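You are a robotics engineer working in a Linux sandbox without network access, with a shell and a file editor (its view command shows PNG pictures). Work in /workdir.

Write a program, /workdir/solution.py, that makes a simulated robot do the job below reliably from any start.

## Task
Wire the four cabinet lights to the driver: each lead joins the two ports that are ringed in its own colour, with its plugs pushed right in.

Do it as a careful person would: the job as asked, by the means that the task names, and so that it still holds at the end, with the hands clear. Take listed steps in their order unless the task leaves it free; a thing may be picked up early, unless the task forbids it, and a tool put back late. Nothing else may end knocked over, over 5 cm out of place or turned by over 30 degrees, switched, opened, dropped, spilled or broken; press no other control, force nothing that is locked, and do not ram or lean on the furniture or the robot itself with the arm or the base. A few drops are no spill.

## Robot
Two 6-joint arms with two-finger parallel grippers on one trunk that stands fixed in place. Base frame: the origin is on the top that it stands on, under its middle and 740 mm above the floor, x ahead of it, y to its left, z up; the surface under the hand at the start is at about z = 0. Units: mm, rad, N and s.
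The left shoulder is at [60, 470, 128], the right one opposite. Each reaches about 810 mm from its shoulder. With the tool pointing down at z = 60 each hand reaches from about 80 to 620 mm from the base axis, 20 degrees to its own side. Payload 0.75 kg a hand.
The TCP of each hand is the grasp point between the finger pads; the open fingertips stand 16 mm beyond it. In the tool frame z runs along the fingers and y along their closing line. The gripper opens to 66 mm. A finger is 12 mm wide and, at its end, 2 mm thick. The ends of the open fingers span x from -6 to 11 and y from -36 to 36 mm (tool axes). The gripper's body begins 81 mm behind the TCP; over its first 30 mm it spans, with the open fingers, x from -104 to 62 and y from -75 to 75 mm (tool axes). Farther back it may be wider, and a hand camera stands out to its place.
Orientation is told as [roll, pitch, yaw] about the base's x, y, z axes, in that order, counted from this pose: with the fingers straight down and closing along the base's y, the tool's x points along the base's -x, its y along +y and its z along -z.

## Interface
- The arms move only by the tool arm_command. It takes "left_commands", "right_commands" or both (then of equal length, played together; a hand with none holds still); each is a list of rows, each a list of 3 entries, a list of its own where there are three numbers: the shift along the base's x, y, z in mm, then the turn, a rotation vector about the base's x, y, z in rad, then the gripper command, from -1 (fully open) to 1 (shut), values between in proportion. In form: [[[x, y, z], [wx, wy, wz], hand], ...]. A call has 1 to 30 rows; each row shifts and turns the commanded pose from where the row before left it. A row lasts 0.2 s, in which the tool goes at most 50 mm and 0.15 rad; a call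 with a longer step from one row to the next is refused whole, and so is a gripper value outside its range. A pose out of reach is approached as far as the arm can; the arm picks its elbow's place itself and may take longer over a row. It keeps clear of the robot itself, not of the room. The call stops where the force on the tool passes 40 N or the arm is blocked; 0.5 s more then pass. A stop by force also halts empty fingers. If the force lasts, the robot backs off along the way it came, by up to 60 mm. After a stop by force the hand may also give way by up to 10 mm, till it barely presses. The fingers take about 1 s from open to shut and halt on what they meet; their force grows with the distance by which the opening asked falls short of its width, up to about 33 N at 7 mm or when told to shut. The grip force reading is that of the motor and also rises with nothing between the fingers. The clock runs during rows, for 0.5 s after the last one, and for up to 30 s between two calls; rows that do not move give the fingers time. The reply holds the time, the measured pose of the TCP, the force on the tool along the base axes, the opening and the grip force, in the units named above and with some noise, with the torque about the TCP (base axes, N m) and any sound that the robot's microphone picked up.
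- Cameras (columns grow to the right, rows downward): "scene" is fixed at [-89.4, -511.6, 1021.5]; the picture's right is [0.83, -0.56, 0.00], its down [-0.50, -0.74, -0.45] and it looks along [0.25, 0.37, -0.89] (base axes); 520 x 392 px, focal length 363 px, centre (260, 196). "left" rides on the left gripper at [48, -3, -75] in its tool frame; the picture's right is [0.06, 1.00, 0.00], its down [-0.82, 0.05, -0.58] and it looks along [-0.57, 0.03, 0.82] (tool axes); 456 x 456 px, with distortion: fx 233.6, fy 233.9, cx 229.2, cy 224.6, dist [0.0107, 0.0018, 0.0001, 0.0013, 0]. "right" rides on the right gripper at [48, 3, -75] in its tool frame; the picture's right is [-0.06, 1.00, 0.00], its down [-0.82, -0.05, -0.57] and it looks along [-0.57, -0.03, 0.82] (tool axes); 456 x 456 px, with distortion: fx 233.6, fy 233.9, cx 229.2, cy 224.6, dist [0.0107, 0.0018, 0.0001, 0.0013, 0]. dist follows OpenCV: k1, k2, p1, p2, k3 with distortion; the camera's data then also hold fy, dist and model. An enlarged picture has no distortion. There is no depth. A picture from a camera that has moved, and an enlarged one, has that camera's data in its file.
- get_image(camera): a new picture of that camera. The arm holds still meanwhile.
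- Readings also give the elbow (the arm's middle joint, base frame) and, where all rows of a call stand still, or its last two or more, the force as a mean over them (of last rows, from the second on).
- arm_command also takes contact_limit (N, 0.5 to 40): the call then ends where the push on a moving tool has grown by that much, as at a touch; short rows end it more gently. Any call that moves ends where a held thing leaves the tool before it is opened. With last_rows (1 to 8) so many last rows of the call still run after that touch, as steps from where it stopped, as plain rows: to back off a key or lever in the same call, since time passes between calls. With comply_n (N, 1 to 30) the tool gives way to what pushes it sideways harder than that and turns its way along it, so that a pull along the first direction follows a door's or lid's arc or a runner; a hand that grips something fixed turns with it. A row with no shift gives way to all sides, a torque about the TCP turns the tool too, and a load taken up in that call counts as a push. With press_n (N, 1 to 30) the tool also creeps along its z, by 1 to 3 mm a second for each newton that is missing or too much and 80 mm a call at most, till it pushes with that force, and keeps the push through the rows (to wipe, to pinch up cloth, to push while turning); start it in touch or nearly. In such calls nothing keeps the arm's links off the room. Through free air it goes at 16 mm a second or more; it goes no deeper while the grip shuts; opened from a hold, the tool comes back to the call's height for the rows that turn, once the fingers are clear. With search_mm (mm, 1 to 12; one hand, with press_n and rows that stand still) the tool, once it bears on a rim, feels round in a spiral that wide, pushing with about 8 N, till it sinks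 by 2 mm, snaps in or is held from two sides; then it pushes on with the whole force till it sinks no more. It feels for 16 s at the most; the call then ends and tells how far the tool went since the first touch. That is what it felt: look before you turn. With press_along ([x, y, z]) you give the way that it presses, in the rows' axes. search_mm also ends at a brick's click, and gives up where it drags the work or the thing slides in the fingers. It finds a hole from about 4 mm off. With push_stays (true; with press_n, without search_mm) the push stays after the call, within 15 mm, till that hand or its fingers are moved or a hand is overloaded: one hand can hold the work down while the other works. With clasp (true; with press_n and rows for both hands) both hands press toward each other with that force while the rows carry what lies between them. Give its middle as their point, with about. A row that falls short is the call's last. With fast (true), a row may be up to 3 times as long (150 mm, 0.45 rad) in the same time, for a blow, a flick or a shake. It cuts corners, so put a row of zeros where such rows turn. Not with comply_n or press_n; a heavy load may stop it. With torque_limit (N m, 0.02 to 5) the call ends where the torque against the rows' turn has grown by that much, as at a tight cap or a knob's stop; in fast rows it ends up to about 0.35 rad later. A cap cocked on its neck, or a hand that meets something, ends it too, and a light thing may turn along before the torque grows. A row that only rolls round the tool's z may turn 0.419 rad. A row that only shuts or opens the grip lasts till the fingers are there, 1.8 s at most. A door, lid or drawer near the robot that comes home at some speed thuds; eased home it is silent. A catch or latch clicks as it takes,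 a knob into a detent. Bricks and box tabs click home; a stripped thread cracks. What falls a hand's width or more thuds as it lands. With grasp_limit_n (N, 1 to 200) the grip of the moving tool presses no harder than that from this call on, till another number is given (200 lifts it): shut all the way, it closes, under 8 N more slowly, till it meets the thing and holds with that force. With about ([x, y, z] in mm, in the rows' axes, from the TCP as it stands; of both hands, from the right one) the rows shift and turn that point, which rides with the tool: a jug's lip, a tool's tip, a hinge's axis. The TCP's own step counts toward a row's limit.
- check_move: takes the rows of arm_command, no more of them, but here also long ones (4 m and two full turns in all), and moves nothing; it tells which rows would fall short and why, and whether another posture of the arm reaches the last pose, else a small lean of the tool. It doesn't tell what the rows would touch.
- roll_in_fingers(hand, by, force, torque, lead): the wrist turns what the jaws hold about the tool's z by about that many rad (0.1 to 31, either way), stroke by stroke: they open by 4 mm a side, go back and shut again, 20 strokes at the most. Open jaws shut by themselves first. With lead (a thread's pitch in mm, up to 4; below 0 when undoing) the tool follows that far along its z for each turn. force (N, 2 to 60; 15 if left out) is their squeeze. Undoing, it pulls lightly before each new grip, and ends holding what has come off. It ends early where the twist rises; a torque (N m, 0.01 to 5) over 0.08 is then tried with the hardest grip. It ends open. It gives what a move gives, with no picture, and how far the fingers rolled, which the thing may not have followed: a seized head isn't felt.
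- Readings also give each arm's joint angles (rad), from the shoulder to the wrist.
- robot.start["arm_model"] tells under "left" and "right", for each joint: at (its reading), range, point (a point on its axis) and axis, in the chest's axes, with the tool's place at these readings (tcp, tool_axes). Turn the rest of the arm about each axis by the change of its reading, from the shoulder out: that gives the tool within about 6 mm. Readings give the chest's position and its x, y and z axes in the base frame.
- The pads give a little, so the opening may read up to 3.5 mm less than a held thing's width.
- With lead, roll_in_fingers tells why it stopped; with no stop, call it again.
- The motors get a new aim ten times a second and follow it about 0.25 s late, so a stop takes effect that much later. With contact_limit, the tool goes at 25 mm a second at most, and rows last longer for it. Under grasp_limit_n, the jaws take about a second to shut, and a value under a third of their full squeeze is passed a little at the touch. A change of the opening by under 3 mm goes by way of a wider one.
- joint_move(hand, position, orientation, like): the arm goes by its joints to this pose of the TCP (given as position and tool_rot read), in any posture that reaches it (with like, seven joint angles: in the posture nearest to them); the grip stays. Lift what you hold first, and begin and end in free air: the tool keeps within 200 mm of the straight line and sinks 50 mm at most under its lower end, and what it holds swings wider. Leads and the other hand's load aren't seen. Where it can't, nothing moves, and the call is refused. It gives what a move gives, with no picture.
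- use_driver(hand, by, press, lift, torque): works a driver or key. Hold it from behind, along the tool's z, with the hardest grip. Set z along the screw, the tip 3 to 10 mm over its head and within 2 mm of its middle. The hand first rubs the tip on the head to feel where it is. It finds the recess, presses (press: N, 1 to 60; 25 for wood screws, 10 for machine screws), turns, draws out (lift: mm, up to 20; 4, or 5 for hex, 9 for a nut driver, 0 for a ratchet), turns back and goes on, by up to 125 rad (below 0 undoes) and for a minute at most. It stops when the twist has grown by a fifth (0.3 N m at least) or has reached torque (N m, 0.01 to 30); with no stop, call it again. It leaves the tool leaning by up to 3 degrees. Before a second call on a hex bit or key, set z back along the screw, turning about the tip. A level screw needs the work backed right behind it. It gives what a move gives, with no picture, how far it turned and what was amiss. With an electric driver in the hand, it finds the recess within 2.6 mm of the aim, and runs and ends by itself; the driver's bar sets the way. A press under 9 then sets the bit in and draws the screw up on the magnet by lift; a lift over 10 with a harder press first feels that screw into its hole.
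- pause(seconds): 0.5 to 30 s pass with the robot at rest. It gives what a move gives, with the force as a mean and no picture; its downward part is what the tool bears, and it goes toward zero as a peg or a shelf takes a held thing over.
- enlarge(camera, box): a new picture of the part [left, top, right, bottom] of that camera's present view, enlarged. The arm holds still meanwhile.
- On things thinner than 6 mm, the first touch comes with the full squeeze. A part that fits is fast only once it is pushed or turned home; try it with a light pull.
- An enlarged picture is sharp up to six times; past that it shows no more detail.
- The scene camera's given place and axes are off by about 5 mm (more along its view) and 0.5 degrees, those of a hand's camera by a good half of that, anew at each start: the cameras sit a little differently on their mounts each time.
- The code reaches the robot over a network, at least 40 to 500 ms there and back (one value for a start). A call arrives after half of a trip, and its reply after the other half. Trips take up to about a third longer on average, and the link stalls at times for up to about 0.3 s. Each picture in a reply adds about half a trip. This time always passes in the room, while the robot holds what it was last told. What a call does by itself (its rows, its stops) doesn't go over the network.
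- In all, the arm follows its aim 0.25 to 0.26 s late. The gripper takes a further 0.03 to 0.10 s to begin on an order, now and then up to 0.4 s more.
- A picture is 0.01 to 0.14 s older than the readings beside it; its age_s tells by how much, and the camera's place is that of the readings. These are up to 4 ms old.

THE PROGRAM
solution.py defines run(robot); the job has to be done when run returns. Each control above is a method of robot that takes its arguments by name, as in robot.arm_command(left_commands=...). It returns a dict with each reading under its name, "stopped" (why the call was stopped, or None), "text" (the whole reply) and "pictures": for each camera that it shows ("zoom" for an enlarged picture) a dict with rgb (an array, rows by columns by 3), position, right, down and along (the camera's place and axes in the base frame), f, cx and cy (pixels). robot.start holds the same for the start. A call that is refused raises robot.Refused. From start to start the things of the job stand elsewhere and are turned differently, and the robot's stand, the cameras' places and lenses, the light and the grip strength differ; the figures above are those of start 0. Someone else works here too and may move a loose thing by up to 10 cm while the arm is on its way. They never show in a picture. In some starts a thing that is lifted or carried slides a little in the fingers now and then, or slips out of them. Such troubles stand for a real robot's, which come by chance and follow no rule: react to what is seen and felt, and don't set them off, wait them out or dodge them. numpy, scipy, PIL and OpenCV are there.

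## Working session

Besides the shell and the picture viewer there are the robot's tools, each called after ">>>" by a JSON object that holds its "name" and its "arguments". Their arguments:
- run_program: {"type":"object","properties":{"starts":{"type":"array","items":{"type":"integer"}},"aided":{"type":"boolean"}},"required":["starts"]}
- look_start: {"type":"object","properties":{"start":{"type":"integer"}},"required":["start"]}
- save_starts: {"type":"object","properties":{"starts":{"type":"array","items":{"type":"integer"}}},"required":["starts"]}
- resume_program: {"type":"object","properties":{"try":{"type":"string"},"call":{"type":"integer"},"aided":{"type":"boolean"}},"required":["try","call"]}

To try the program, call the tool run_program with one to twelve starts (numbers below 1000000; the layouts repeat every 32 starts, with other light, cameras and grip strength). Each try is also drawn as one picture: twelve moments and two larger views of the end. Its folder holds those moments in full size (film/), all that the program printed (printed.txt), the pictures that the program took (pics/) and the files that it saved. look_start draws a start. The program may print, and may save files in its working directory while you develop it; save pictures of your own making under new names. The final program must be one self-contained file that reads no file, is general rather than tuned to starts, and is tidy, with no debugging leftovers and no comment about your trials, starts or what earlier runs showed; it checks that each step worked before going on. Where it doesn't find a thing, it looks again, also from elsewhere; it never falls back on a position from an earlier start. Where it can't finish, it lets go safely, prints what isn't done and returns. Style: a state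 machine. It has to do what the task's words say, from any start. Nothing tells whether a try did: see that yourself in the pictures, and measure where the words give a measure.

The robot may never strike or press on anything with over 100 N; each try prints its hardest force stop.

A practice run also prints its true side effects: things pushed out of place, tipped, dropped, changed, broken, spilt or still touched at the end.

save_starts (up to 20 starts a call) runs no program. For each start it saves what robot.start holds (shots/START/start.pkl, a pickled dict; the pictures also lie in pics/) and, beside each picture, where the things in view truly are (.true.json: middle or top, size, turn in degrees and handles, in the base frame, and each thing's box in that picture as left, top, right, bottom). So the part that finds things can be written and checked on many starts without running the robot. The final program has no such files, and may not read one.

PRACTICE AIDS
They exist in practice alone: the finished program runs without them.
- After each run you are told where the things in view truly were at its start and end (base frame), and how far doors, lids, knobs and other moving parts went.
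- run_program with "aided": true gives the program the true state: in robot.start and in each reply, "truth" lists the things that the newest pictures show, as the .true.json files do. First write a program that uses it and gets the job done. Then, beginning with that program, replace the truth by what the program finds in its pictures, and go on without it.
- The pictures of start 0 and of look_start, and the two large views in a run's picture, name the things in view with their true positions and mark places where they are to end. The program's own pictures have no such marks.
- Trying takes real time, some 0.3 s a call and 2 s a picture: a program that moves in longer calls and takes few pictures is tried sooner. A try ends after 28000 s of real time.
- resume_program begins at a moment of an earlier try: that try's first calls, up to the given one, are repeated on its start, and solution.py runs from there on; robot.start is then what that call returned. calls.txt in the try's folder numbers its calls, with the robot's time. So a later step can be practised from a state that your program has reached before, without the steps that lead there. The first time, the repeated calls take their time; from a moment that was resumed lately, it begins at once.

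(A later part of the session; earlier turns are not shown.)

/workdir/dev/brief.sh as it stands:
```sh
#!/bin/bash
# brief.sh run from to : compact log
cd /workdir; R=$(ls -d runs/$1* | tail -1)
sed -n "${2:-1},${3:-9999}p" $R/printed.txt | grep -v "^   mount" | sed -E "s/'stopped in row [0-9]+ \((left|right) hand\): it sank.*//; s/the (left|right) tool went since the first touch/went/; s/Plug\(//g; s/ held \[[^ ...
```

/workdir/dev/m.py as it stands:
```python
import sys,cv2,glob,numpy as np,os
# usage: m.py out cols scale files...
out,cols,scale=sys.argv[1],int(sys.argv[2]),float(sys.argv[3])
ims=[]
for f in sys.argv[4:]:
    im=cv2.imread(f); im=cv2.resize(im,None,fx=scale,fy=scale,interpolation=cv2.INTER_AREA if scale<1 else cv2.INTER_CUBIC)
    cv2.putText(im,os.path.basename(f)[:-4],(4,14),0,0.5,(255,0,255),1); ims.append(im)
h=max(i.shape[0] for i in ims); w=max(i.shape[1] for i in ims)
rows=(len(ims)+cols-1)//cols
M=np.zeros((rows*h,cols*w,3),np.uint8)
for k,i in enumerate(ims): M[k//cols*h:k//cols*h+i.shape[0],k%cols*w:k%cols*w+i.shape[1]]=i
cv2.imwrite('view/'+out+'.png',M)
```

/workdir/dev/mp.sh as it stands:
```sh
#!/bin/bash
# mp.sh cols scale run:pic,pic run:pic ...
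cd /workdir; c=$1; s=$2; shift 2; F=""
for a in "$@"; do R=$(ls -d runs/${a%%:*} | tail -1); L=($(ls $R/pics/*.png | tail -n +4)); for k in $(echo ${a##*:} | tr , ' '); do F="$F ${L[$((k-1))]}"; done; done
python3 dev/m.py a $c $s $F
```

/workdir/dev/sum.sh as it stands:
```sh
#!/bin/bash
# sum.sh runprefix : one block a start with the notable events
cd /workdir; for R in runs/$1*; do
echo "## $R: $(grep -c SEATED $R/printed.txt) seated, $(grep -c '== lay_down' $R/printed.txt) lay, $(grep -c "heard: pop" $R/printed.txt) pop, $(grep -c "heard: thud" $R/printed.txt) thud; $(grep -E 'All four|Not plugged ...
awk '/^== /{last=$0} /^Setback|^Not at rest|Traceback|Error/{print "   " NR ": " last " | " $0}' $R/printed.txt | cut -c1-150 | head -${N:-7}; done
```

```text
      push [371.8 126.4  48.2] F 12.2 q5 1.00
      push [371.8 126.   47.9] F 15.5 q5 1.00
      push [371.8 125.8  47.6] F 19.5 q5 1.00
    SEATED red off along -1.4 across 0.8 h -9.9
== release t786 pic162 left red 4
    examine 4 pic163 q0.50 True 
== survey t793 pic163 left red 4
   panel (array([399.7, -46.5,   7.2]), -71, 'yrbgrygb')
== choose t800 pic164 left red 4
== inspect t800 pic164 left red 4
    examine 0 pic166 None None 
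    examine 1 pic167 q0.43 True 
    examine 4 pic168 q0.56 None 
    examine 5 pic169 None None 
    examine 0 pic171 q0.33 True 
    examine 4 pic172 q0.56 True 
    examine 5 pic173 q0.43 True 
    examine 2 pic175 q0.52 None 
    examine 3 pic176 q0.56 None 
    examine 6 pic177 q0.52 None 
    examine 7 pic178 q0.41 True 
    examine 2 pic180 q0.56 None 
    examine 3 pic181 q0.56 True 
    examine 6 pic182 q0.54 None 
    examine 2 pic184 q0.56 None 
    examine 6 pic185 q0.50 None 
    examine 2 pic187 q0.50 None 
    examine 6 pic188 q0.56 True 
== finish t833 pic188 left red 4
All four lights are wired.

start 14: the program ran to its end; ended at 1215 s after 894 calls; force stops 0; side effects: none; picture: runs/026_start14/film.png
truly, at the start (base frame, mm): red light lead middle [361.0, 563.0, 3.0]; red barrel plug middle [339.0, 462.0, 7.0], turned -124.0 degrees; red barrel plug middle [381.0, 462.0, 7.0], turned -169.0 degrees; yellow light lead middle [267.0, 550.0, 3.0]; yellow barrel plug middle [242.0, 450.0, 7.0], turned -13.0 degrees; yellow barrel plug middle [284.0, 448.0, 7.0], turned -169.0 degrees; green light lead middle [404.0, -436.0, 3.0]; green barrel plug middle [443.0, -341.0, 7.0], turned 156.0 degrees; green barrel plug middle [478.0, -364.0, 7.0], turned -61.0 degrees; blue light lead middle [262.0, -455.0, 3.0]; cabinet light panel middle [259.0, -12.0, 21.0], turned -73.0 degrees
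truly, at the end (base frame, mm): red light lead middle [227.0, 53.0, 41.0]; red barrel plug middle [230.0, 207.0, 8.0], turned 161.0 degrees; red barrel plug middle [198.0, -5.0, 55.0], turned -88.0 degrees; yellow light lead middle [307.0, 102.0, 34.0]; yellow barrel plug middle [260.0, 249.0, 8.0], turned -146.0 degrees; yellow barrel plug middle [262.0, 39.0, 47.0], turned -103.0 degrees; green light lead middle [309.0, -82.0, 77.0]; green barrel plug middle [289.0, -58.0, 47.0], turned -54.0 degrees; green barrel plug middle [227.0, -102.0, 54.0], turned -156.0 degrees; blue light lead middle [286.0, -86.0, 64.0]; blue barrel plug middle [317.0, -155.0, 47.0], turned -3.0 degrees; blue barrel plug middle [212.0, -54.0, 55.0], turned -93.0 degrees
 spot blue []
   mount [array([ 1.1, -2.7,  4. ])] 28
   spot blue []
   mount [array([ 1.1, -2.7,  4. ])] 28
   spot blue []
   mount [array([ 1. , -2.6,  4.5])] 29
   spot blue []
Setback: the right hand finds no blue plug that it can take
== recover t1004 pic315 right blue 7
== survey t1004 pic315 right blue 7
   panel (array([242.4, -18.2,   6.6]), -77, 'yrbgrygb')
== choose t1008 pic316 right blue 7
== survey t1012 pic316 left blue 7
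   panel (array([257.3,  11.2,  -6.8]), -77, 'yrbgrygb')
== choose t1017 pic317 left blue 7
== find t1017 pic317 left blue 7
   mount [array([-1. ,  1.6,  3.5])] 11
   spot blue []
   mount [array([-0.9,  1.5,  3.5])] 12
   spot blue []
   mount [array([-0.9,  1.3,  3.3])] 13
   spot blue []
   mount [array([-0.9,  1.4,  3.6])] 14
   spot blue []
   mount [array([-0.9,  1.5,  3.5])] 15
   spot blue []
   mount [array([-0.9,  1.5,  3.5])] 15
   spot blue []
   mount [array([-0.9,  1.6,  3.7])] 16
   spot blue []
   mount [array([-0.9,  1.6,  3.7])] 16
   spot blue []
   mount [array([-0.9,  1.6,  3.7])] 16
   spot blue []
   mount [array([ 2.3,  4.6, -5. ])] 17
   spot blue []
Setback: the left hand finds no blue plug that it can take
== recover t1104 pic352 left blue 7
== survey t1104 pic352 left blue 7
   panel (array([258.9,  11.3, -10.5]), -76, 'yrbgrygb')
== choose t1109 pic353 left blue 7
== survey t1114 pic353 right blue 7
   panel (array([244.3, -19.6,   7.7]), -77, 'yrbgrygb')
== choose t1119 pic354 right blue 7
== find t1119 pic354 right blue 7
   mount [array([ 1.2, -2.8,  4.4])] 30
   spot blue []
   mount [array([ 1.2, -2.8,  4.4])] 30
   spot blue []
   mount [array([ 1.2, -2.8,  4.4])] 30
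   spot blue []
   mount [array([ 1.3, -2.6,  3.8])] 31
   spot blue []
   mount [array([ 1.3, -2.6,  3.8])] 31
   spot blue []
   mount [array([ 1.2, -2.5,  4.5])] 32
   spot blue []
   mount [array([ 1.2, -2.5,  4.5])] 32
   spot blue []
   mount [array([ 1.2, -2.8,  4.3])] 33
   spot blue []
   mount [array([ 1. , -2.6,  4.3])] 34
   spot blue []
   mount [array([ 1.1, -2.5,  4.6])] 35
   spot blue []
Setback: the right hand finds no blue plug that it can take
== recover t1194 pic385 right blue 7
== survey t1194 pic385 right blue 7
   panel (array([239.2, -17.3,   2.1]), -77, 'yrbgrygb')
== choose t1198 pic386 right blue 7
== survey t1202 pic386 left blue 7
   panel (array([257.4,  10.8,  -6.6]), -77, 'yrbgrygb')
== finish t1207 pic387 left blue 7
Not plugged in: yellow at the driver, red at the light, blue at the light

start 15: the program ran to its end; ended at 1226 s after 891 calls; force stops 1, the hardest at 46 N; side effects: none; picture: runs/026_start15/film.png
truly, at the start (base frame, mm): red light lead middle [413.0, 490.0, 3.0]; red barrel plug middle [392.0, 389.0, 7.0], turned -124.0 degrees; red barrel plug middle [434.0, 389.0, 7.0], turned -168.0 degrees; yellow light lead middle [325.0, 522.0, 3.0]; yellow barrel plug middle [299.0, 422.0, 7.0], turned -14.0 degrees; yellow barrel plug middle [341.0, 420.0, 7.0], turned -170.0 degrees; green light lead middle [515.0, -522.0, 3.0]; green barrel plug middle [437.0, -455.0, 7.0], turned -132.0 degrees; green barrel plug middle [470.0, -429.0, 7.0], turned 10.0 degrees; blue light lead middle [256.0, -507.0, 3.0]; blue barrel plug middle [273.0, -405.0, 7.0], turned -65.0 degrees; blue barrel plug middle [312.0, -421.0, 7.0], turned -34.0 degrees; cabinet light panel middle [300.0, -30.0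, 21.0], turned -93.0 degrees
truly, at the end (base frame, mm): red light lead middle [265.0, 59.0, 74.0]; red barrel plug middle [247.0, -4.0, 55.0], turned -97.0 degrees; red barrel plug middle [325.0, 118.0, 47.0], turned -121.0 degrees; yellow light lead middle [338.0, 26.0, 77.0]; yellow barrel plug middle [250.0, 46.0, 57.0], turned -48.0 degrees; yellow barrel plug middle [321.0, 17.0, 47.0], turned -122.0 degrees; green light lead middle [271.0, -81.0, 75.0]; green barrel plug middle [241.0, -104.0, 55.0], turned 6.0 degrees; green barrel plug middle [316.0, -83.0, 47.0], turned -32.0 degrees; blue light lead middle [253.0, -114.0, 67.0]; blue barrel plug middle [244.0, -54.0, 55.0], turned -77.0 degrees; blue barrel plug middle [310.0, -183.0, 47.0], turned -92.0 degrees; folded green work t-shirt middle [242.0, 768.0, 29.0], turned -89.0 degrees; cabinet light panel middle [299.0, -32.0, 21.0], turned -93.0 degrees; folded green work t-shirt middle [249.0, 771.0, 9.0], turned -91.0 degrees
array([ 1.4,  2.9, -2.1])] 6
   spot red []
   mount [array([ 1.4,  3.1, -2.1])] 7
   spot red []
   mount [array([ 1.4,  3.1, -2.1])] 8
   spot red []
   mount [array([ 1.3,  3.1, -2. ])] 9
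   spot red []
   mount [array([ 1.3,  3.1, -2. ])] 9
   spot red []
   mount [array([ 1.4,  3. , -2.1])] 10
   spot red []
   mount [array([ 1.8,  2.8, -3. ])] 11
   spot red []
   mount [array([ 0.7,  2.7, -1.4])] 12
   spot red []
   mount [array([ 1.6,  3. , -2.2])] 13
   spot red []
Setback: the right hand finds no red plug that it can take
== recover t1022 pic302 right red 4
== survey t1022 pic302 right red 4
   panel (array([272. , -19.3,  13.7]), -97, 'yrbgrygb')
== choose t1035 pic303 right red 4
== survey t1040 pic303 left red 4
   panel (array([286.1, -45.2,  12.1]), -93, 'yrbgrygb')
== choose t1045 pic304 left red 4
== find t1045 pic304 left red 4
   mount [array([-0.7,  1.1, -1.6])] 25
   spot red []
   mount [array([-0.7,  1. , -1.6])] 26
   spot red []
   mount [array([-0.6,  1.3, -1.8])] 27
   spot red []
   mount [array([-0.7,  1.2, -1.3])] 28
   spot red []
   mount [array([-0.7,  1.2, -1.3])] 28
   spot red []
   mount [array([-0.7,  1.2, -1.3])] 28
   spot red []
   mount [array([-0.7,  1.2, -1.3])] 28
   spot red []
   mount [array([-0.7,  1.1, -2. ])] 29
   spot red []
   mount [array([-0.4,  1. , -2.2])] 30
   spot red []
   mount [array([-0.4,  1. , -2.2])] 30
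   spot red []
Setback: the left hand finds no red plug that it can take
== recover t1110 pic343 left red 4
== survey t1110 pic343 left red 4
   panel (array([286.9, -42. ,   9.5]), -93, 'yrbgrygb')
== choose t1115 pic344 left red 4
== survey t1120 pic344 right red 4
   panel (array([278.2, -20.8,  17.9]), -97, 'yrbgrygb')
== choose t1125 pic345 right red 4
== find t1125 pic345 right red 4
   mount [array([ 1.1,  3.1, -2. ])] 14
   spot red []
   mount [array([ 1.2,  3. , -1.8])] 15
   spot red []
   mount [array([ 1.5,  3. , -2.2])] 16
   spot red []
   mount [array([ 1.4,  3.1, -2.1])] 17
   spot red []
   mount [array([ 1.6,  3.1, -2.5])] 18
   spot red []
   mount [array([ 1.6,  3.1, -2.5])] 18
   spot red []
   mount [array([ 1.5,  3. , -2.2])] 19
   spot red []
   mount [array([ 1.5,  3. , -2.2])] 19
   spot red []
   mount [array([ 1.5,  3. , -2.2])] 19
   spot red []
   mount [array([ 1.5,  3. , -2.2])] 19
   spot red []
Setback: the right hand finds no red plug that it can take
== recover t1214 pic380 right red 4
== finish t1214 pic380 right red 4
Not plugged in: red at the light

start 16: the program ran to its end; ended at 700 s after 560 calls; force stops 1, the hardest at 40 N; side effects: none; picture: runs/026_start16/film.png
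truly, at the start (base frame, mm): red light lead middle [540.0, 458.0, 3.0]; red barrel plug middle [556.0, 358.0, 7.0], turned -176.0 degrees; yellow light lead middle [441.0, 445.0, 3.0]; yellow barrel plug middle [417.0, 345.0, 7.0], turned -18.0 degrees; yellow barrel plug middle [457.0, 344.0, 7.0], turned -177.0 degrees; green light lead middle [464.0, -550.0, 3.0]; green barrel plug middle [431.0, -453.0, 7.0], turned -163.0 degrees; green barrel plug middle [473.0, -448.0, 7.0], turned -20.0 degrees; blue light lead middle [306.0, -614.0, 3.0]; blue barrel plug middle [275.0, -515.0, 7.0], turned -26.0 degrees; blue barrel plug middle [317.0, -512.0, 7.0], turned -23.0 degrees; cabinet light panel middle [394.0, -84.0, 21.0], turned -97.0 degrees
truly, at the end (base frame, mm): red light lead middle [406.0, -25.0, 70.0]; red barrel plug middle [419.0, 72.0, 47.0], turned -174.0 degrees; red barrel plug middle [336.0, -47.0, 55.0], turned -81.0 degrees; yellow light lead middle [426.0, -10.0, 68.0]; yellow barrel plug middle [340.0, 3.0, 55.0], turned -21.0 degrees; yellow barrel plug middle [410.0, -29.0, 47.0], turned -109.0 degrees; green light lead middle [408.0, -120.0, 66.0]; green barrel plug middle [327.0, -147.0, 54.0], turned -147.0 degrees; green barrel plug middle [401.0, -128.0, 47.0], turned -71.0 degrees; blue light lead middle [410.0, -157.0, 73.0]; blue barrel plug middle [392.0, -229.0, 47.0], turned -89.0 degrees; blue barrel plug middle [331.0, -97.0, 55.0], turned -103.0 degrees; folded green work t-shirt middle [291.0, 718.0, 29.0], turned -89.0 degrees; cabinet light panel middle [387.0, -77.0, 21.0], turned -95.0 degrees; folded green work t-shirt middle [298.0, 721.0, 9.0], turned -91.0 degrees
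    hold False [  0. -23.] room 4
   again Plug([349.4 156.2   9.4] brg 116 dip 17 q1.00 m0.03) tool [358.1 139.4  24.8]
    hold False [  0. -23.] room 4
   again Plug([349.9 156.1   9.4] brg 115 dip 16 q1.00 m0.04) tool [358.  140.5  22.3]
    hold False [  0. -23.] room 4
   grip held [10.6  0.2 18.6] ang 39.8 ahead 3.9 q1.00 True
== carry t628 pic151 left red 4
   grip held [11.  0. 18.] ang 39.2 ahead 3.9 q0.96 True
== align t636 pic152 left red 4
    port [421.3  72.1  38.4] q1.00 off along -1.9 across 19.9 h 28.4 az 60 held [11.  0. 18.] ang 39.2 ahead 3.9 q0.96
    port [422.2  71.8  41.3] q0.94 off along -0.9 across 2.1 h 17.6 az 60 held [11.2  0.3 17.4] ang 39.3 ahead 3.6 q0.81
    port [423.9  71.6  41.2] q0.85 off along 0.7 across 2.7 h 3.5 az 60 held [11.1 -0.  17.7] ang 39.2 ahead 3.7 q0.85
    port [423.4  71.3  40.9] q0.78 off along 0.8 across 0.8 h 3.8 az 60 held [11.1  0.1 17.7] ang 39.2 ahead 3.7 q0.88
== insert t645 pic156 left red 4
    port [423.8  71.1  41.5] q0.80 off along 0.4 across 1.7 h -1.2 az 60 held [11.1  0.  17.7] ang 39.2 ahead 3.8 q0.77
    port [424.1  71.2  41.2] q0.81 off along 0.2 across 0.4 h -1.6 az 60 held [11.2 -0.3 17.1] ang 39.2 ahead 3.4 q0.70
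    port [424.   71.3  41.2] q0.76 off along -0.4 across 0.0 h -3.3 az 60 held [10.9 -0.  17.4] ang 39.3 ahead 3.4 q0.84
== push t652 pic159 left red 4
      push [430.3  76.5  64.9] F 7.4 q5 1.37
      push [430.   76.4  63.7] F 7.0 q5 1.36
      push [429.9  76.4  63.7] F 7.1 q5 1.36
      push [429.7  76.4  63.7] F 7.7 q5 1.36
      push [429.7  76.4  63.7] F 9.1 q5 1.36
      push [429.7  76.4  63.6] F 10.1 q5 1.36
      push [429.9  76.5  61.2] F 9.7 q5 1.36
      l t660 n1 [429.7  76.2  59.6] F [11.7 -5.1 12.2] gap 11.3 q5 1.36 ['heard: snap']
      push [429.7  76.2  59.6] F 12.2 q5 1.36
      push [429.7  76.3  59.6] F 13.4 q5 1.36
      push [429.6  76.4  59.6] F 13.8 q5 1.36
    SEATED red off along -0.4 across -1.3 h -10.1
== release t661 pic159 left red 4
    examine 4 pic160 q0.43 True 
== survey t667 pic160 left red 4
   panel (array([368.6, -69.2,   2.2]), -93, 'yrbgrygb')
== choose t678 pic161 left red 4
== inspect t678 pic161 left red 4
    examine 0 pic163 q0.56 True 
    examine 1 pic164 q0.56 True 
    examine 4 pic165 q0.56 True 
    examine 5 pic166 q0.50 True 
    examine 2 pic168 q0.39 True 
    examine 3 pic169 q0.56 True 
    examine 6 pic170 q0.56 True 
    examine 7 pic171 q0.56 True 
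== finish t688 pic171 left red 4
All four lights are wired.

start 17: the program ran to its end; ended at 1055 s after 738 calls; force stops 1, the hardest at 40 N; side effects: none; picture: runs/026_start17/film.png
truly, at the start (base frame, mm): red light lead middle [349.0, 602.0, 3.0]; red barrel plug middle [328.0, 501.0, 7.0], turned -124.0 degrees; red barrel plug middle [370.0, 501.0, 7.0], turned -168.0 degrees; yellow light lead middle [236.0, 552.0, 3.0]; yellow barrel plug middle [222.0, 450.0, 7.0], turned -6.0 degrees; yellow barrel plug middle [264.0, 453.0, 7.0], turned -163.0 degrees; green light lead middle [399.0, -486.0, 3.0]; blue light lead middle [244.0, -456.0, 3.0]; cabinet light panel middle [276.0, 92.0, 21.0], turned -80.0 degrees
truly, at the end (base frame, mm): red light lead middle [285.0, 144.0, 93.0]; red barrel plug middle [268.0, 242.0, 47.0], turned -154.0 degrees; yellow light lead middle [272.0, 110.0, 111.0]; yellow barrel plug middle [209.0, 155.0, 54.0], turned -85.0 degrees; yellow barrel plug middle [285.0, 143.0, 47.0], turned -117.0 degrees; green light lead middle [304.0, 14.0, 55.0]; green barrel plug middle [302.0, 44.0, 47.0], turned -96.0 degrees; green barrel plug middle [234.0, 7.0, 54.0], turned 70.0 degrees; blue light lead middle [284.0, 13.0, 59.0]; blue barrel plug middle [318.0, -55.0, 46.0], turned 19.0 degrees; blue barrel plug middle [226.0, 56.0, 55.0], turned -95.0 degrees; cabinet light panel middle [275.0, 90.0, 21.0], turned -80.0 degrees
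.04) tool [372.8 225.9  24.7]
    hold False [  0. -23.] room 2
   again Plug([380.7 243.6   4.8] brg 63 dip 18 q1.00 m0.04) tool [371.9 227.1  20.7]
    hold False [  0. -23.] room 2
   again Plug([380.5 243.9   4.4] brg 63 dip 18 q1.00 m0.04) tool [371.4 227.9  19.5]
    hold False [  0. -23.] room 1
   again Plug([380.5 243.7   4.7] brg 63 dip 18 q1.00 m0.04) tool [372.6 225.7  18.8]
    hold False [  0. -23.] room 2
   again Plug([380.8 243.6   5. ] brg 63 dip 18 q1.00 m0.04) tool [372.  225.   17.5]
    hold False [  0. -23.] room 2
   grip held [11.5  0.2 18.6] ang 39.2 ahead 4.6 q0.88 True
== carry t961 pic206 left red 4
   grip held [11.9  0.4 17.8] ang 38.3 ahead 4.4 q0.92 True
== align t969 pic207 left red 4
    port [270.8 240.5  39.2] q1.00 off along 2.5 across 7.8 h 34.9 az 70 held [11.9  0.4 17.8] ang 38.3 ahead 4.4 q0.92
    port [273.8 241.2  40.2] q0.93 off along -1.1 across 2.7 h 18.7 az 70 held [12.1  0.3 17.1] ang 38.4 ahead 4.1 q0.88
    port [274.3 241.8  40.2] q0.78 off along 0.0 across 0.7 h 3.6 az 70 held [12.1  0.3 17.1] ang 38.4 ahead 4.2 q1.00
== insert t974 pic210 left red 4
    port [274.6 242.2  40.3] q0.67 off along -0.9 across 0.2 h -3.3 az 70 held [12.   0.1 17.5] ang 38.4 ahead 4.3 q0.82
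== push t977 pic211 left red 4
      push [277.5 247.6  64.3] F 10.4 q5 1.15
      push [277.4 247.6  63.9] F 13.0 q5 1.15
      push [277.4 247.7  61.4] F 10.9 q5 1.14
      l t981 n1 [276.9 247.6  59.7] F [ 4.1 -2.3 12.8] gap 11.7 q5 1.13 ['heard: snap']
      push [276.9 247.6  59.7] F 12.8 q5 1.13
      push [277.  247.6  59.6] F 14.4 q5 1.14
      push [277.1 247.6  59.5] F 21.3 q5 1.14
    SEATED red off along -1.6 across -0.8 h -10.2
== release t983 pic211 left red 4
    examine 4 pic212 q0.52 True 
== survey t991 pic212 left red 4
   panel (array([263.8,  93.4,   1.2]), -81, 'yrbgrygb')
== choose t997 pic213 left red 4
== inspect t997 pic213 left red 4
    examine 0 pic215 q0.56 True 
    examine 1 pic216 q0.52 None 
    examine 4 pic217 q0.56 True 
    examine 5 pic218 q0.52 True 
    examine 1 pic220 q0.46 None 
    examine 1 pic222 q0.39 None 
    examine 1 pic224 q0.56 True 
    examine 2 pic226 q0.54 None 
    examine 3 pic227 q0.54 None 
    examine 6 pic228 q0.41 True 
    examine 7 pic229 q0.52 True 
    examine 2 pic231 q0.56 None 
    examine 3 pic232 q0.54 None 
    examine 2 pic234 q0.54 None 
    examine 3 pic235 q0.46 True 
    examine 2 pic237 q0.54 True 
== finish t1043 pic237 left red 4
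All four lights are wired.

start 18: the program ran to its end; ended at 1026 s after 790 calls; force stops 2, the hardest at 40 N; side effects: none; picture: runs/026_start18/film.png
truly, at the start (base frame, mm): red light lead middle [444.0, 557.0, 3.0]; red barrel plug middle [411.0, 459.0, 7.0], turned -131.0 degrees; red barrel plug middle [453.0, 454.0, 7.0], turned -175.0 degrees; yellow light lead middle [335.0, 546.0, 3.0]; yellow barrel plug middle [326.0, 443.0, 7.0], turned -4.0 degrees; yellow barrel plug middle [367.0, 448.0, 7.0], turned -160.0 degrees; green light lead middle [486.0, -555.0, 3.0]; green barrel plug middle [446.0, -460.0, 7.0], turned -158.0 degrees; green barrel plug middle [487.0, -452.0, 7.0], turned -24.0 degrees; blue light lead middle [366.0, -505.0, 3.0]; blue barrel plug middle [361.0, -402.0, 7.0], turned -53.0 degrees; blue barrel plug middle [402.0, -409.0, 7.0], turned -22.0 degrees; cabinet light panel middle [356.0, 45.0, 21.0], turned -84.0 degrees
truly, at the end (base frame, mm): red light lead middle [302.0, 118.0, 67.0]; red barrel plug middle [306.0, 64.0, 55.0], turned -112.0 degrees; yellow light lead middle [374.0, 117.0, 71.0]; yellow barrel plug middle [376.0, 96.0, 46.0], turned -64.0 degrees; yellow barrel plug middle [301.0, 114.0, 54.0], turned -165.0 degrees; green light lead middle [387.0, -36.0, 57.0]; green barrel plug middle [386.0, -3.0, 47.0], turned -57.0 degrees; green barrel plug middle [316.0, -36.0, 55.0], turned 33.0 degrees; blue light lead middle [365.0, -47.0, 63.0]; blue barrel plug middle [311.0, 14.0, 55.0], turned -103.0 degrees; blue barrel plug middle [397.0, -103.0, 47.0], turned -115.0 degrees; cabinet light panel middle [362.0, 45.0, 21.0], turned -84.0 degrees; folded green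 work t-shirt middle [292.0, 768.0, 29.0], turned -89.0 degrees; folded green work t-shirt middle [299.0, 771.0, 9.0], turned -91.0 degrees
.00 m0.04) tool [281.5 248.5  19.5]
    hold False [ 0. -6.] room 10
   grip held [13.4  0.  16.6] ang 27.9 ahead 5.1 q0.88 True
== carry t937 pic203 left red 4
   grip held [13.8  0.2 16.1] ang 26.4 ahead 5.2 q0.85 True
== align t943 pic204 left red 4
    port [371.6 191.3  41.1] q1.00 off along -11.0 across 11.7 h 32.2 az 70 held [13.8  0.2 16.1] ang 26.4 ahead 5.2 q0.85
    port [380.4 196.1  42.6] q0.78 off along -7.4 across 5.3 h 15.8 az 70 held [13.7 -0.1 16.1] ang 26.4 ahead 5.2 q0.73
    port [380.5 195.2  43.1] q0.83 off along 2.2 across -1.9 h 19.5 az 70 held [13.7 -0.2 16.1] ang 26.4 ahead 5.1 q0.68
    port [381.2 196.5  42.5] q0.65 off along -1.1 across -2.4 h 1.5 az 70 held [13.6  0.  16.3] ang 26.5 ahead 5.2 q0.83
    port [380.8 196.3  42.7] q0.69 off along 0.3 across -2.3 h 1.9 az 70 held [13.6  0.1 16.4] ang 26.5 ahead 5.2 q0.79
    port [380.7 196.2  42.6] q0.72 off along 0.1 across -2.1 h 4.2 az 70 held [13.6  0.  16.3] ang 26.5 ahead 5.2 q0.76
== insert t964 pic210 left red 4
    port [381.3 197.   42.4] q0.69 off along -1.2 across 0.0 h -2.0 az 70 held [13.7 -0.1 16.3] ang 26.7 ahead 5.2 q0.83
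    port [381.5 196.8  42.3] q0.70 off along -1.3 across -0.1 h -2.8 az 70 held [13.6 -0.  16.3] ang 26.8 ahead 5.2 q0.77
== push t968 pic212 left red 4
      push [382.7 206.8  67.4] F 6.8 q5 1.36
      push [383.  206.5  65.2] F 10.1 q5 1.37
      l t972 n1 [383.  206.2  62.3] F [-11.1   9.6  10.6] gap 11.7 q5 1.36 ['heard: snap']
      push [383.  206.2  62.3] F 10.6 q5 1.36
      push [383.  205.9  61.4] F 14.9 q5 1.36
      push [382.8 205.1  60.9] F 19.3 q5 1.36
    SEATED red off along -1.8 across 1.2 h -9.8
== release t974 pic212 left red 4
    examine 4 pic213 q0.41 True 
== survey t980 pic213 left red 4
   panel (array([339.2,  35. ,  -5.2]), -84, 'yrbgrygb')
== choose t987 pic214 left red 4
== inspect t987 pic214 left red 4
    examine 0 pic216 q0.56 True 
    examine 1 pic217 q0.54 True 
    examine 4 pic218 q0.56 True 
    examine 5 pic219 q0.56 True 
    examine 2 pic221 q0.56 None 
    examine 3 pic222 q0.43 None 
    examine 6 pic223 q0.54 None 
    examine 7 pic224 q0.56 True 
    examine 2 pic226 q0.56 None 
    examine 3 pic227 q0.43 None 
    examine 6 pic228 q0.48 None 
    examine 2 pic230 q0.56 None 
    examine 3 pic231 q0.44 None 
    examine 6 pic232 q0.50 None 
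    examine 2 pic234 q0.56 True 
    examine 3 pic235 q0.56 True 
    examine 6 pic236 q0.50 None 
== finish t1014 pic236 left red 4
All four lights are wired.

start 19: the program ran to its end; ended at 1226 s after 788 calls; force stops 0; side effects: none; picture: runs/026_start19/film.png
truly, at the start (base frame, mm): red light lead middle [461.0, 572.0, 3.0]; red barrel plug middle [393.0, 495.0, 7.0], turned -153.0 degrees; red barrel plug middle [429.0, 474.0, 7.0], turned 162.0 degrees; yellow light lead middle [312.0, 539.0, 3.0]; yellow barrel plug middle [282.0, 441.0, 7.0], turned -16.0 degrees; yellow barrel plug middle [324.0, 437.0, 7.0], turned -172.0 degrees; green light lead middle [371.0, -503.0, 3.0]; green barrel plug middle [319.0, -414.0, 7.0], turned -151.0 degrees; green barrel plug middle [359.0, -400.0, 7.0], turned -7.0 degrees; blue light lead middle [277.0, -466.0, 3.0]; blue barrel plug middle [240.0, -370.0, 7.0], turned -29.0 degrees; blue barrel plug middle [281.0, -364.0, 7.0], turned -4.0 degrees; cabinet light panel middle [298.0, 35.0, 21.0], turned -77.0 degrees
truly, at the end (base frame, mm): red light lead middle [285.0, 106.0, 44.0]; red barrel plug middle [238.0, 249.0, 8.0], turned -159.0 degrees; red barrel plug middle [240.0, 47.0, 54.0], turned -108.0 degrees; yellow light lead middle [295.0, 158.0, 39.0]; yellow barrel plug middle [305.0, 88.0, 46.0], turned -126.0 degrees; green light lead middle [342.0, -7.0, 72.0]; green barrel plug middle [262.0, -51.0, 54.0], turned -94.0 degrees; green barrel plug middle [328.0, -10.0, 46.0], turned -48.0 degrees; blue light lead middle [325.0, -40.0, 62.0]; blue barrel plug middle [350.0, -107.0, 46.0], turned -13.0 degrees; blue barrel plug middle [251.0, -2.0, 54.0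], turned -80.0 degrees; cabinet light panel middle [298.0, 35.0, 21.0], turned -77.0 degrees
)] 14
   spot blue []
   mount [array([-3. ,  0.2,  3.7])] 15
   spot blue []
   mount [array([-3. ,  0.3,  3.4])] 16
   spot blue []
   mount [array([-3. ,  0.3,  3.4])] 16
   spot blue []
Setback: the left hand finds no blue plug that it can take
== recover t1024 pic268 left blue 7
== survey t1024 pic268 left blue 7
   panel (array([296.3,  36.6,  -1.2]), -76, 'yrbgrygb')
== choose t1029 pic269 left blue 7
== survey t1033 pic269 right blue 7
   panel (array([293. ,  41.5,   5.3]), -77, 'yrbgrygb')
== choose t1039 pic270 right blue 7
== find t1039 pic270 right blue 7
   mount [array([-0.1,  2.6,  4.7])] 19
   spot blue []
   mount [array([0.1, 2.5, 4.1])] 20
   spot blue []
   mount [array([0. , 2.7, 3.4])] 21
   spot blue []
   mount [array([-0.3,  2.3,  4.8])] 22
   spot blue []
   mount [array([-0.3,  2.3,  4.8])] 22
   spot blue []
   mount [array([-0.3,  2.3,  4.8])] 22
   spot blue []
   mount [array([-0.3,  2.3,  4.8])] 22
   spot blue []
   mount [array([-0.1,  2.2,  4.6])] 23
   spot blue []
   mount [array([-0.1,  2.2,  4.6])] 23
   spot blue []
   mount [array([-0.1,  2.6,  4.3])] 24
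   spot blue []
Setback: the right hand finds no blue plug that it can take
== recover t1118 pic297 right blue 7
== survey t1118 pic297 right blue 7
   panel (array([292.8,  41.7,   5.4]), -76, 'yrbgrygb')
== choose t1126 pic298 right blue 7
== survey t1131 pic298 left blue 7
   panel (array([296.6,  36.3,  -1.1]), -76, 'yrbgrygb')
== choose t1136 pic299 left blue 7
== find t1136 pic299 left blue 7
   mount [array([-3. ,  0.3,  3.4])] 16
   spot blue []
   mount [array([-2.8,  0.3,  3. ])] 17
   spot blue []
   mount [array([-2.8,  0.3,  3. ])] 17
   spot blue []
   mount [array([-2.8,  0.3,  3. ])] 17
   spot blue []
   mount [array([-2.8,  0.3,  3. ])] 17
   spot blue []
   mount [array([-2.8,  0.3,  3. ])] 17
   spot blue []
   mount [array([-2.9,  0.3,  3.1])] 18
   spot blue []
   mount [array([-2.9,  0.1,  3.3])] 19
   spot blue []
   mount [array([-2.9,  0.1,  3.3])] 19
   spot blue []
   mount [array([-2.9,  0.1,  3.3])] 19
   spot blue []
Setback: the left hand finds no blue plug that it can take
== recover t1190 pic322 left blue 7
== survey t1190 pic322 left blue 7
   panel (array([295.8,  27.1,   2.5]), -76, 'yrbgrygb')
== choose t1202 pic323 left blue 7
== survey t1211 pic323 right blue 7
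   panel (array([293.1,  41.8,   5.7]), -77, 'yrbgrygb')
== finish t1217 pic324 right blue 7
Not plugged in: yellow at the driver, red at the light, blue at the light
```

```bash
cd /workdir; N=9 dev/sum.sh 026 | cut -c1-140; ls runs/026_start0
```

```text
## runs/026_start0: 8 seated, 3 lay, 0 pop, 0 thud; All four lights are wired.
   243: == find t496 pic109 right blue 7 | Setback: the right hand finds no blue plug that it can take
   285: == find t627 pic135 right blue 7 | Setback: the right hand finds no blue plug that it can take
   320: == find t714 pic149 right blue 7 | Setback: the right hand finds no blue plug that it can take
## runs/026_start1: 8 seated, 0 lay, 0 pop, 0 thud; All four lights are wired.
   60: == grasp t132 pic24 left yellow 5 | Setback: a move of the left arm ended early
## runs/026_start11: 8 seated, 1 lay, 0 pop, 0 thud; All four lights are wired.
   287: == push t594 pic126 left yellow 0 | Setback: the yellow plug didn't snap in
## runs/026_start14: 6 seated, 0 lay, 0 pop, 0 thud; Not plugged in: yellow at the driver, red at the light, blue at the light
   286: == find t456 pic117 right blue 7 | Setback: the right hand finds no blue plug that it can take
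   299: == find t547 pic152 left blue 7 | Setback: the left hand finds no blue plug that it can take
   328: == find t580 pic163 right blue 7 | Setback: the right hand finds no blue plug that it can take
   343: == find t671 pic198 left blue 7 | Setback: the left hand finds no blue plug that it can take
   372: == find t710 pic212 right blue 7 | Setback: the right hand finds no blue plug that it can take
   401: == find t820 pic246 left blue 7 | Setback: the left hand finds no blue plug that it can take
   430: == find t938 pic285 right blue 7 | Setback: the right hand finds no blue plug that it can take
   459: == find t1017 pic317 left blue 7 | Setback: the left hand finds no blue plug that it can take
   488: == find t1119 pic354 right blue 7 | Setback: the right hand finds no blue plug that it can take
## runs/026_start15: 8 seated, 0 lay, 0 pop, 0 thud; Not plugged in: red at the light
   108: == grasp t184 pic42 right blue 2 | Setback: a move of the right arm ended early
   389: == approach t729 pic183 left red 4 | Setback: the red plug isn't where it was
   416: == approach t831 pic226 left red 4 | Setback: the red plug isn't where it was
   442: == find t846 pic229 left red 4 | Setback: the left hand finds no red plug that it can take
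   471: == find t947 pic267 right red 4 | Setback: the right hand finds no red plug that it can take
   500: == find t1045 pic304 left red 4 | Setback: the left hand finds no red plug that it can take
   529: == find t1125 pic345 right red 4 | Setback: the right hand finds no red plug that it can take
## runs/026_start16: 8 seated, 0 lay, 0 pop, 0 thud; All four lights are wired.
   326: == approach t570 pic140 left red 4 | Setback: a move of the left arm ended early
   336: == approach t587 pic143 left red 4 | Setback: a move of the left arm ended early
## runs/026_start17: 8 seated, 1 lay, 0 pop, 0 thud; All four lights are wired.
   173: == insert t352 pic75 right green 6 | Setback: the green plug didn't find its hole
   237: == insert t517 pic111 right green 3 | Setback: the green plug didn't find its hole
   313: == insert t715 pic150 right blue 7 | Setback: the blue plug didn't find its hole
## runs/026_start18: 8 seated, 2 lay, 2 pop, 0 thud; All four lights are wired.
   82: == push t153 pic35 left yellow 5 | Setback: the yellow plug didn't snap in
   103: == push t183 pic42 left yellow 5 | Setback: a move of the left arm ended early
   129: == push t222 pic52 left yellow 5 | Setback: the yellow plug didn't snap in
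   286: == push t555 pic121 right green 6 | Setback: the green plug didn't snap in
## runs/026_start19: 6 seated, 0 lay, 0 pop, 0 thud; Not plugged in: yellow at the driver, red at the light, blue at the light
   261: == find t479 pic102 right blue 7 | Setback: the right hand finds no blue plug that it can take
   290: == find t572 pic133 left blue 7 | Setback: the left hand finds no blue plug that it can take
   302: == approach t668 pic163 right blue 7 | Setback: the blue plug isn't where it was
   328: == find t690 pic166 right blue 7 | Setback: the right hand finds no blue plug that it can take
   347: == find t791 pic202 left blue 7 | Setback: the left hand finds no blue plug that it can take
   371: == approach t926 pic238 right blue 7 | Setback: the blue plug isn't where it was
   400: == find t956 pic242 left blue 7 | Setback: the left hand finds no blue plug that it can take
   429: == find t1039 pic270 right blue 7 | Setback: the right hand finds no blue plug that it can take
   458: == find t1136 pic299 left blue 7 | Setback: the left hand finds no blue plug that it can take
## runs/026_start4: 10 seated, 2 lay, 0 pop, 0 thud; All four lights are wired.
   398: == regrip t885 pic204 right green 6 | Setback: the green port can't be made out
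## runs/026_start5: 8 seated, 1 lay, 0 pop, 0 thud; All four lights are wired.
## runs/026_start8: 8 seated, 0 lay, 0 pop, 0 thud; All four lights are wired.
calls.txt
film
film.png
pics
printed.txt
solution.py
```

```bash
cd /workdir; dev/brief.sh 026_start14 228 290 | grep -v "push \["; echo; dev/brief.sh 026_start19 215 262 | grep -v "push \["
```

```text
 hold False [-15 -18] room 16
== grasp t402 pic101 right blue 7
 again [216 -265 9] brg -107 dip 6 q0.94 m0.05) tool [221 -251 44]
 hold False [-15 -18] room 18
 again [216 -264 9] brg -107 dip 6 q0.87 m0.06) tool [223 -248 24]
 hold False [-15 -18] room 18
 again [216 -265 9] brg -107 dip 7 q0.88 m0.06) tool [224 -248 23]
 hold False [-15 -18] room 19
 again [216 -265 10 ] brg -107 dip 6 q0.83 m0.06) tool [224 -248 22]
 hold False [-15 -18] room 19
 grip ang 25 ahead 5 q0.88 True
== carry t413 pic106 right blue 7
 grip ang 26 ahead 5 q0.68 True
== align t420 pic107 right blue 7
 port [319 -153 38] q1.00 off along -10 across -17 h 19 az -50 ang 26 ahead 5 q0.68
 port [323 -153 41] q0.72 off along 0 across -3 h 18 az -50 ang 26 ahead 5 q0.89
 port [325 -153 41] q0.61 off along 1 across -2 h 2 az -50 ang 26 ahead 5 q0.88
 port [324 -153 41] q0.65 off along 2 across -2 h 2 az -50 ang 26 ahead 5 q0.92
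 port [324 -153 41] q0.56 off along 1 across -2 h 1 az -50 ang 26 ahead 5 q0.77
== insert t433 pic112 right blue 7
 port [325 -153 41] q0.44 off along 0 across -0 h -0 az -50 ang 26 ahead 5 q0.79
 port [324 -152 41] q0.52 off along 1 across 1 h -1 az -50 ang 25 ahead 5 q0.83
 port [326 -154 41] q0.56 off along -4 across 0 h -3 az -50 ang 25 ahead 5 q0.85
== push t438 pic115 right blue 7
 r t442 n1 [332 -159 61] F [-2 4 10 ] gap 11 q5 1.50 ['heard: snap']
 SEATED blue off along -5 across 2 h -9.9
== release t444 pic115 right blue 7
 examine 7 pic116 q0.41 None EMPTY
== survey t450 pic116 right blue 7
 panel (array([246 , -23.2, -1]), -78, 'yrbgrygb')
== choose t456 pic117 right blue 7
== find t456 pic117 right blue 7
 spot blue []
 spot blue []
 spot blue []
 spot blue []
 spot blue []
 spot blue []
 spot blue []
 spot blue []
 spot blue []
 spot blue []
Setback: the right hand finds no blue plug that it can take
== recover t532 pic150 right blue 7
== survey t532 pic150 right blue 7
 panel (array([243.4, -18.3, 6]), -77, 'yrbgrygb')
== choose t538 pic151 right blue 7

 grip ang 25 ahead 6 q0.85 True
== carry t436 pic93 right blue 7
 grip ang 25 ahead 6 q0.86 True
== align t444 pic94 right blue 7
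 port [353 -106 35] q1.00 off along -5 across 0 h 24 az -50 ang 25 ahead 6 q0.86
 port [355 -108 35] q0.72 off along 0 across 0 h 17 az -50 ang 25 ahead 6 q0.72
 port [355 -108 35] q0.70 off along 0 across -0 h 3 az -50 ang 25 ahead 6 q0.76
== insert t451 pic97 right blue 7
 port [356 -108 35] q0.56 off along 0 across 1 h -1 az -50 ang 25 ahead 6 q0.73
 port [356 -108 36 ] q0.50 off along -0 across 1 h -1 az -50 ang 25 ahead 6 q0.79
 port [357 -109 35] q0.59 off along -4 across 0 h -3 az -50 ang 25 ahead 6 q0.73
== push t458 pic100 right blue 7
 r t464 n1 [361 -115 56] F [1 1 11] gap 11 q5 1.49 ['heard: snap']
 SEATED blue off along -5 across 0 h -9.0
== release t466 pic100 right blue 7
 examine 7 pic101 q0.50 None EMPTY
== survey t472 pic101 right blue 7
 panel (array([289.6, 38.1, -1]), -76, 'yrbgrygb')
== choose t479 pic102 right blue 7
== find t479 pic102 right blue 7
 spot blue []
 spot blue []
 spot blue []
 spot blue []
 spot blue []
 spot blue []
 spot blue []
 spot blue []
 spot blue []
 spot blue []
Setback: the right hand finds no blue plug that it can take
== recover t556 pic131 right blue 7
```

```bash
cd /workdir; grep -n "EMPTY" runs/026*/printed.txt; dev/mp.sh 4 0.8 026_start14:113,115,116,117 026_start19:98,100,101,102
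```

```text
runs/026_start14/printed.txt:261:    examine 7 pic116 q0.41 None EMPTY
runs/026_start15/printed.txt:371:    examine 4 pic160 q0.52 None EMPTY
runs/026_start19/printed.txt:236:    examine 7 pic101 q0.50 None EMPTY
```

View /workdir/view/a.png

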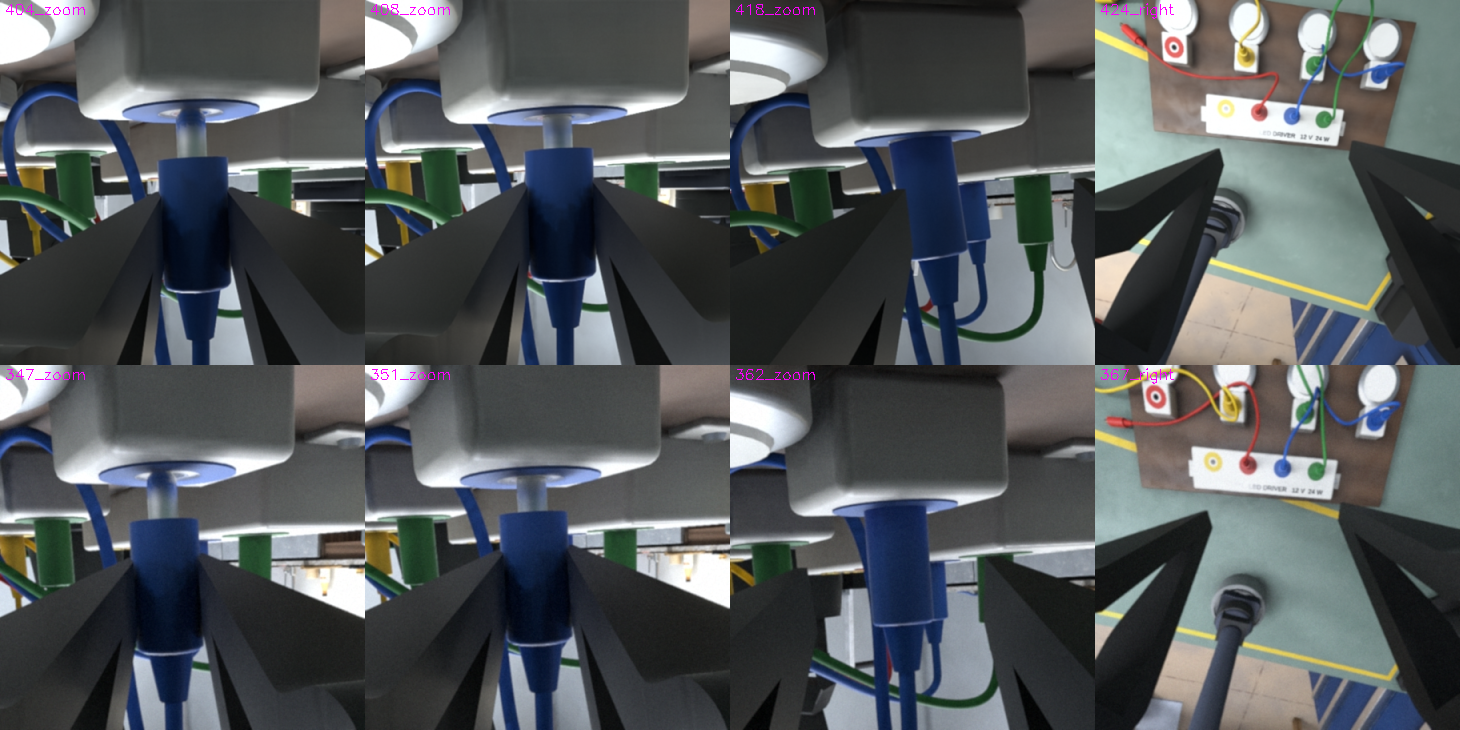

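```bash
cd /workdir; grep -n -B12 "SEATED yellow" runs/026_start15/printed.txt | tail -14 | cut -c1-110; grep -n "examine 0" runs/026_start15/printed.txt; echo; grep -n -B9 "SEATED green\|SEATED blue" runs/026_start1/printed.txt | grep "push\|SEATED\|snap" | cut -c1-110;  grep "examine [67]" runs/026_start1/printed.txt | head -3
```

```text
--
314-    port [252.2  60.9  36.6] q0.56 off along -0.0 across 0.1 h -1.2 az 160 held [12.6  0.1 17.1] ang 32.1 
315-    port [252.3  61.2  36.7] q0.52 off along -2.1 across 0.1 h -3.4 az 160 held [12.9  0.1 17.5] ang 32.1 
316-== push t572 pic141 left yellow 0
317-      push [247.9  63.   61.6] F 8.5 q5 0.87
318-      push [247.8  63.1  60.6] F 8.5 q5 0.87
319-      push [247.9  63.5  59.9] F 11.0 q5 0.87
320-      push [248.   63.5  58.5] F 12.2 q5 0.87
321-      push [248.1  63.4  58.1] F 15.5 q5 0.87
322-      l t579 n2 [248.   63.1  56.7] F [-2.8  6.  19.1] gap 11.6 q5 0.87 ['heard: snap']
323-      push [248.   63.1  56.7] F 19.1 q5 0.87
324-      push [248.1  63.2  56.2] F 21.9 q5 0.87
325-      push [248.3  63.   55.7] F 23.9 q5 0.86
326:    SEATED yellow off along -3.3 across -0.1 h -10.8
328:    examine 0 pic142 q0.39 None 

138-      push [212.  -39.8  73.9] F 7.0 q5 0.62
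139-      push [211.9 -39.4  72.6] F 10.9 q5 0.62
140-      push [211.1 -37.5  71.5] F 10.7 q5 0.61
141-      push [211.  -37.2  71. ] F 12.2 q5 0.61
142-      push [211.2 -37.   68.9] F 9.2 q5 0.61
143-      r t318 n1 [211.2 -37.1  68.4] F [2.2 0.9 8.2] gap 11.6 q5 0.61 ['heard: snap']
144-      push [211.2 -37.1  68.4] F 8.2 q5 0.61
145-      push [210.8 -37.6  67.7] F 11.5 q5 0.61
146-      push [210.8 -37.7  67.6] F 11.4 q5 0.61
147:    SEATED blue off along -2.1 across 1.4 h -11.6
180-== push t408 pic80 right green 6
181-      push [290.9 -52.7  67.9] F 5.3 q5 1.08
182-      push [290.8 -52.6  66.1] F 10.4 q5 1.07
183-      push [290.7 -52.3  65.1] F 11.5 q5 1.07
184-      r t414 n1 [290.2 -52.   61.2] F [ 3.1 -3.7 11.1] gap 11.6 q5 1.06 ['heard: snap']
185-      push [290.2 -52.   61.2] F 11.1 q5 1.06
186-      push [290.  -51.7  60.9] F 12.5 q5 1.06
187-      push [290.1 -51.5  60.7] F 14.8 q5 1.07
188:    SEATED green off along -0.9 across 1.8 h -12.2
218-== push t488 pic96 right green 3
219-      push [206.4 -89.   69.2] F 10.7 q5 0.64
220-      push [206.4 -88.6  68. ] F 9.3 q5 0.65
221-      r t493 n1 [206.2 -88.5  65.3] F [ -0.3 -11.1   9.5] gap 11.6 q5 0.66 ['heard: snap']
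222-      push [206.2 -88.5  65.3] F 9.5 q5 0.66
223-      push [206.9 -88.3  63.7] F 15.3 q5 0.65
224-      push [207.2 -88.2  63.7] F 16.5 q5 0.64
225:    SEATED green off along -2.9 across 1.2 h -11.9
258-== push t578 pic115 right blue 7
259-      push [ 307.4 -151.9   62. ] F 11.7 q5 1.32
260-      push [ 307.3 -152.1   60. ] F 10.1 q5 1.31
261-      r t582 n1 [ 307.  -151.9   57.7] F [ 2.5 -4.8 12.4] gap 11.6 q5 1.30 ['heard: snap']
262-      push [ 307.  -151.9   57.7] F 12.4 q5 1.30
263-      push [ 307.1 -151.8   57.7] F 14.2 q5 1.31
264-      push [ 307.1 -151.6   57.6] F 16.3 q5 1.31
265:    SEATED blue off along -0.3 across 1.6 h -11.7
    examine 6 pic81 q0.52 True 
    examine 7 pic116 q0.48 False 
    examine 7 pic117 q0.44 True 
```

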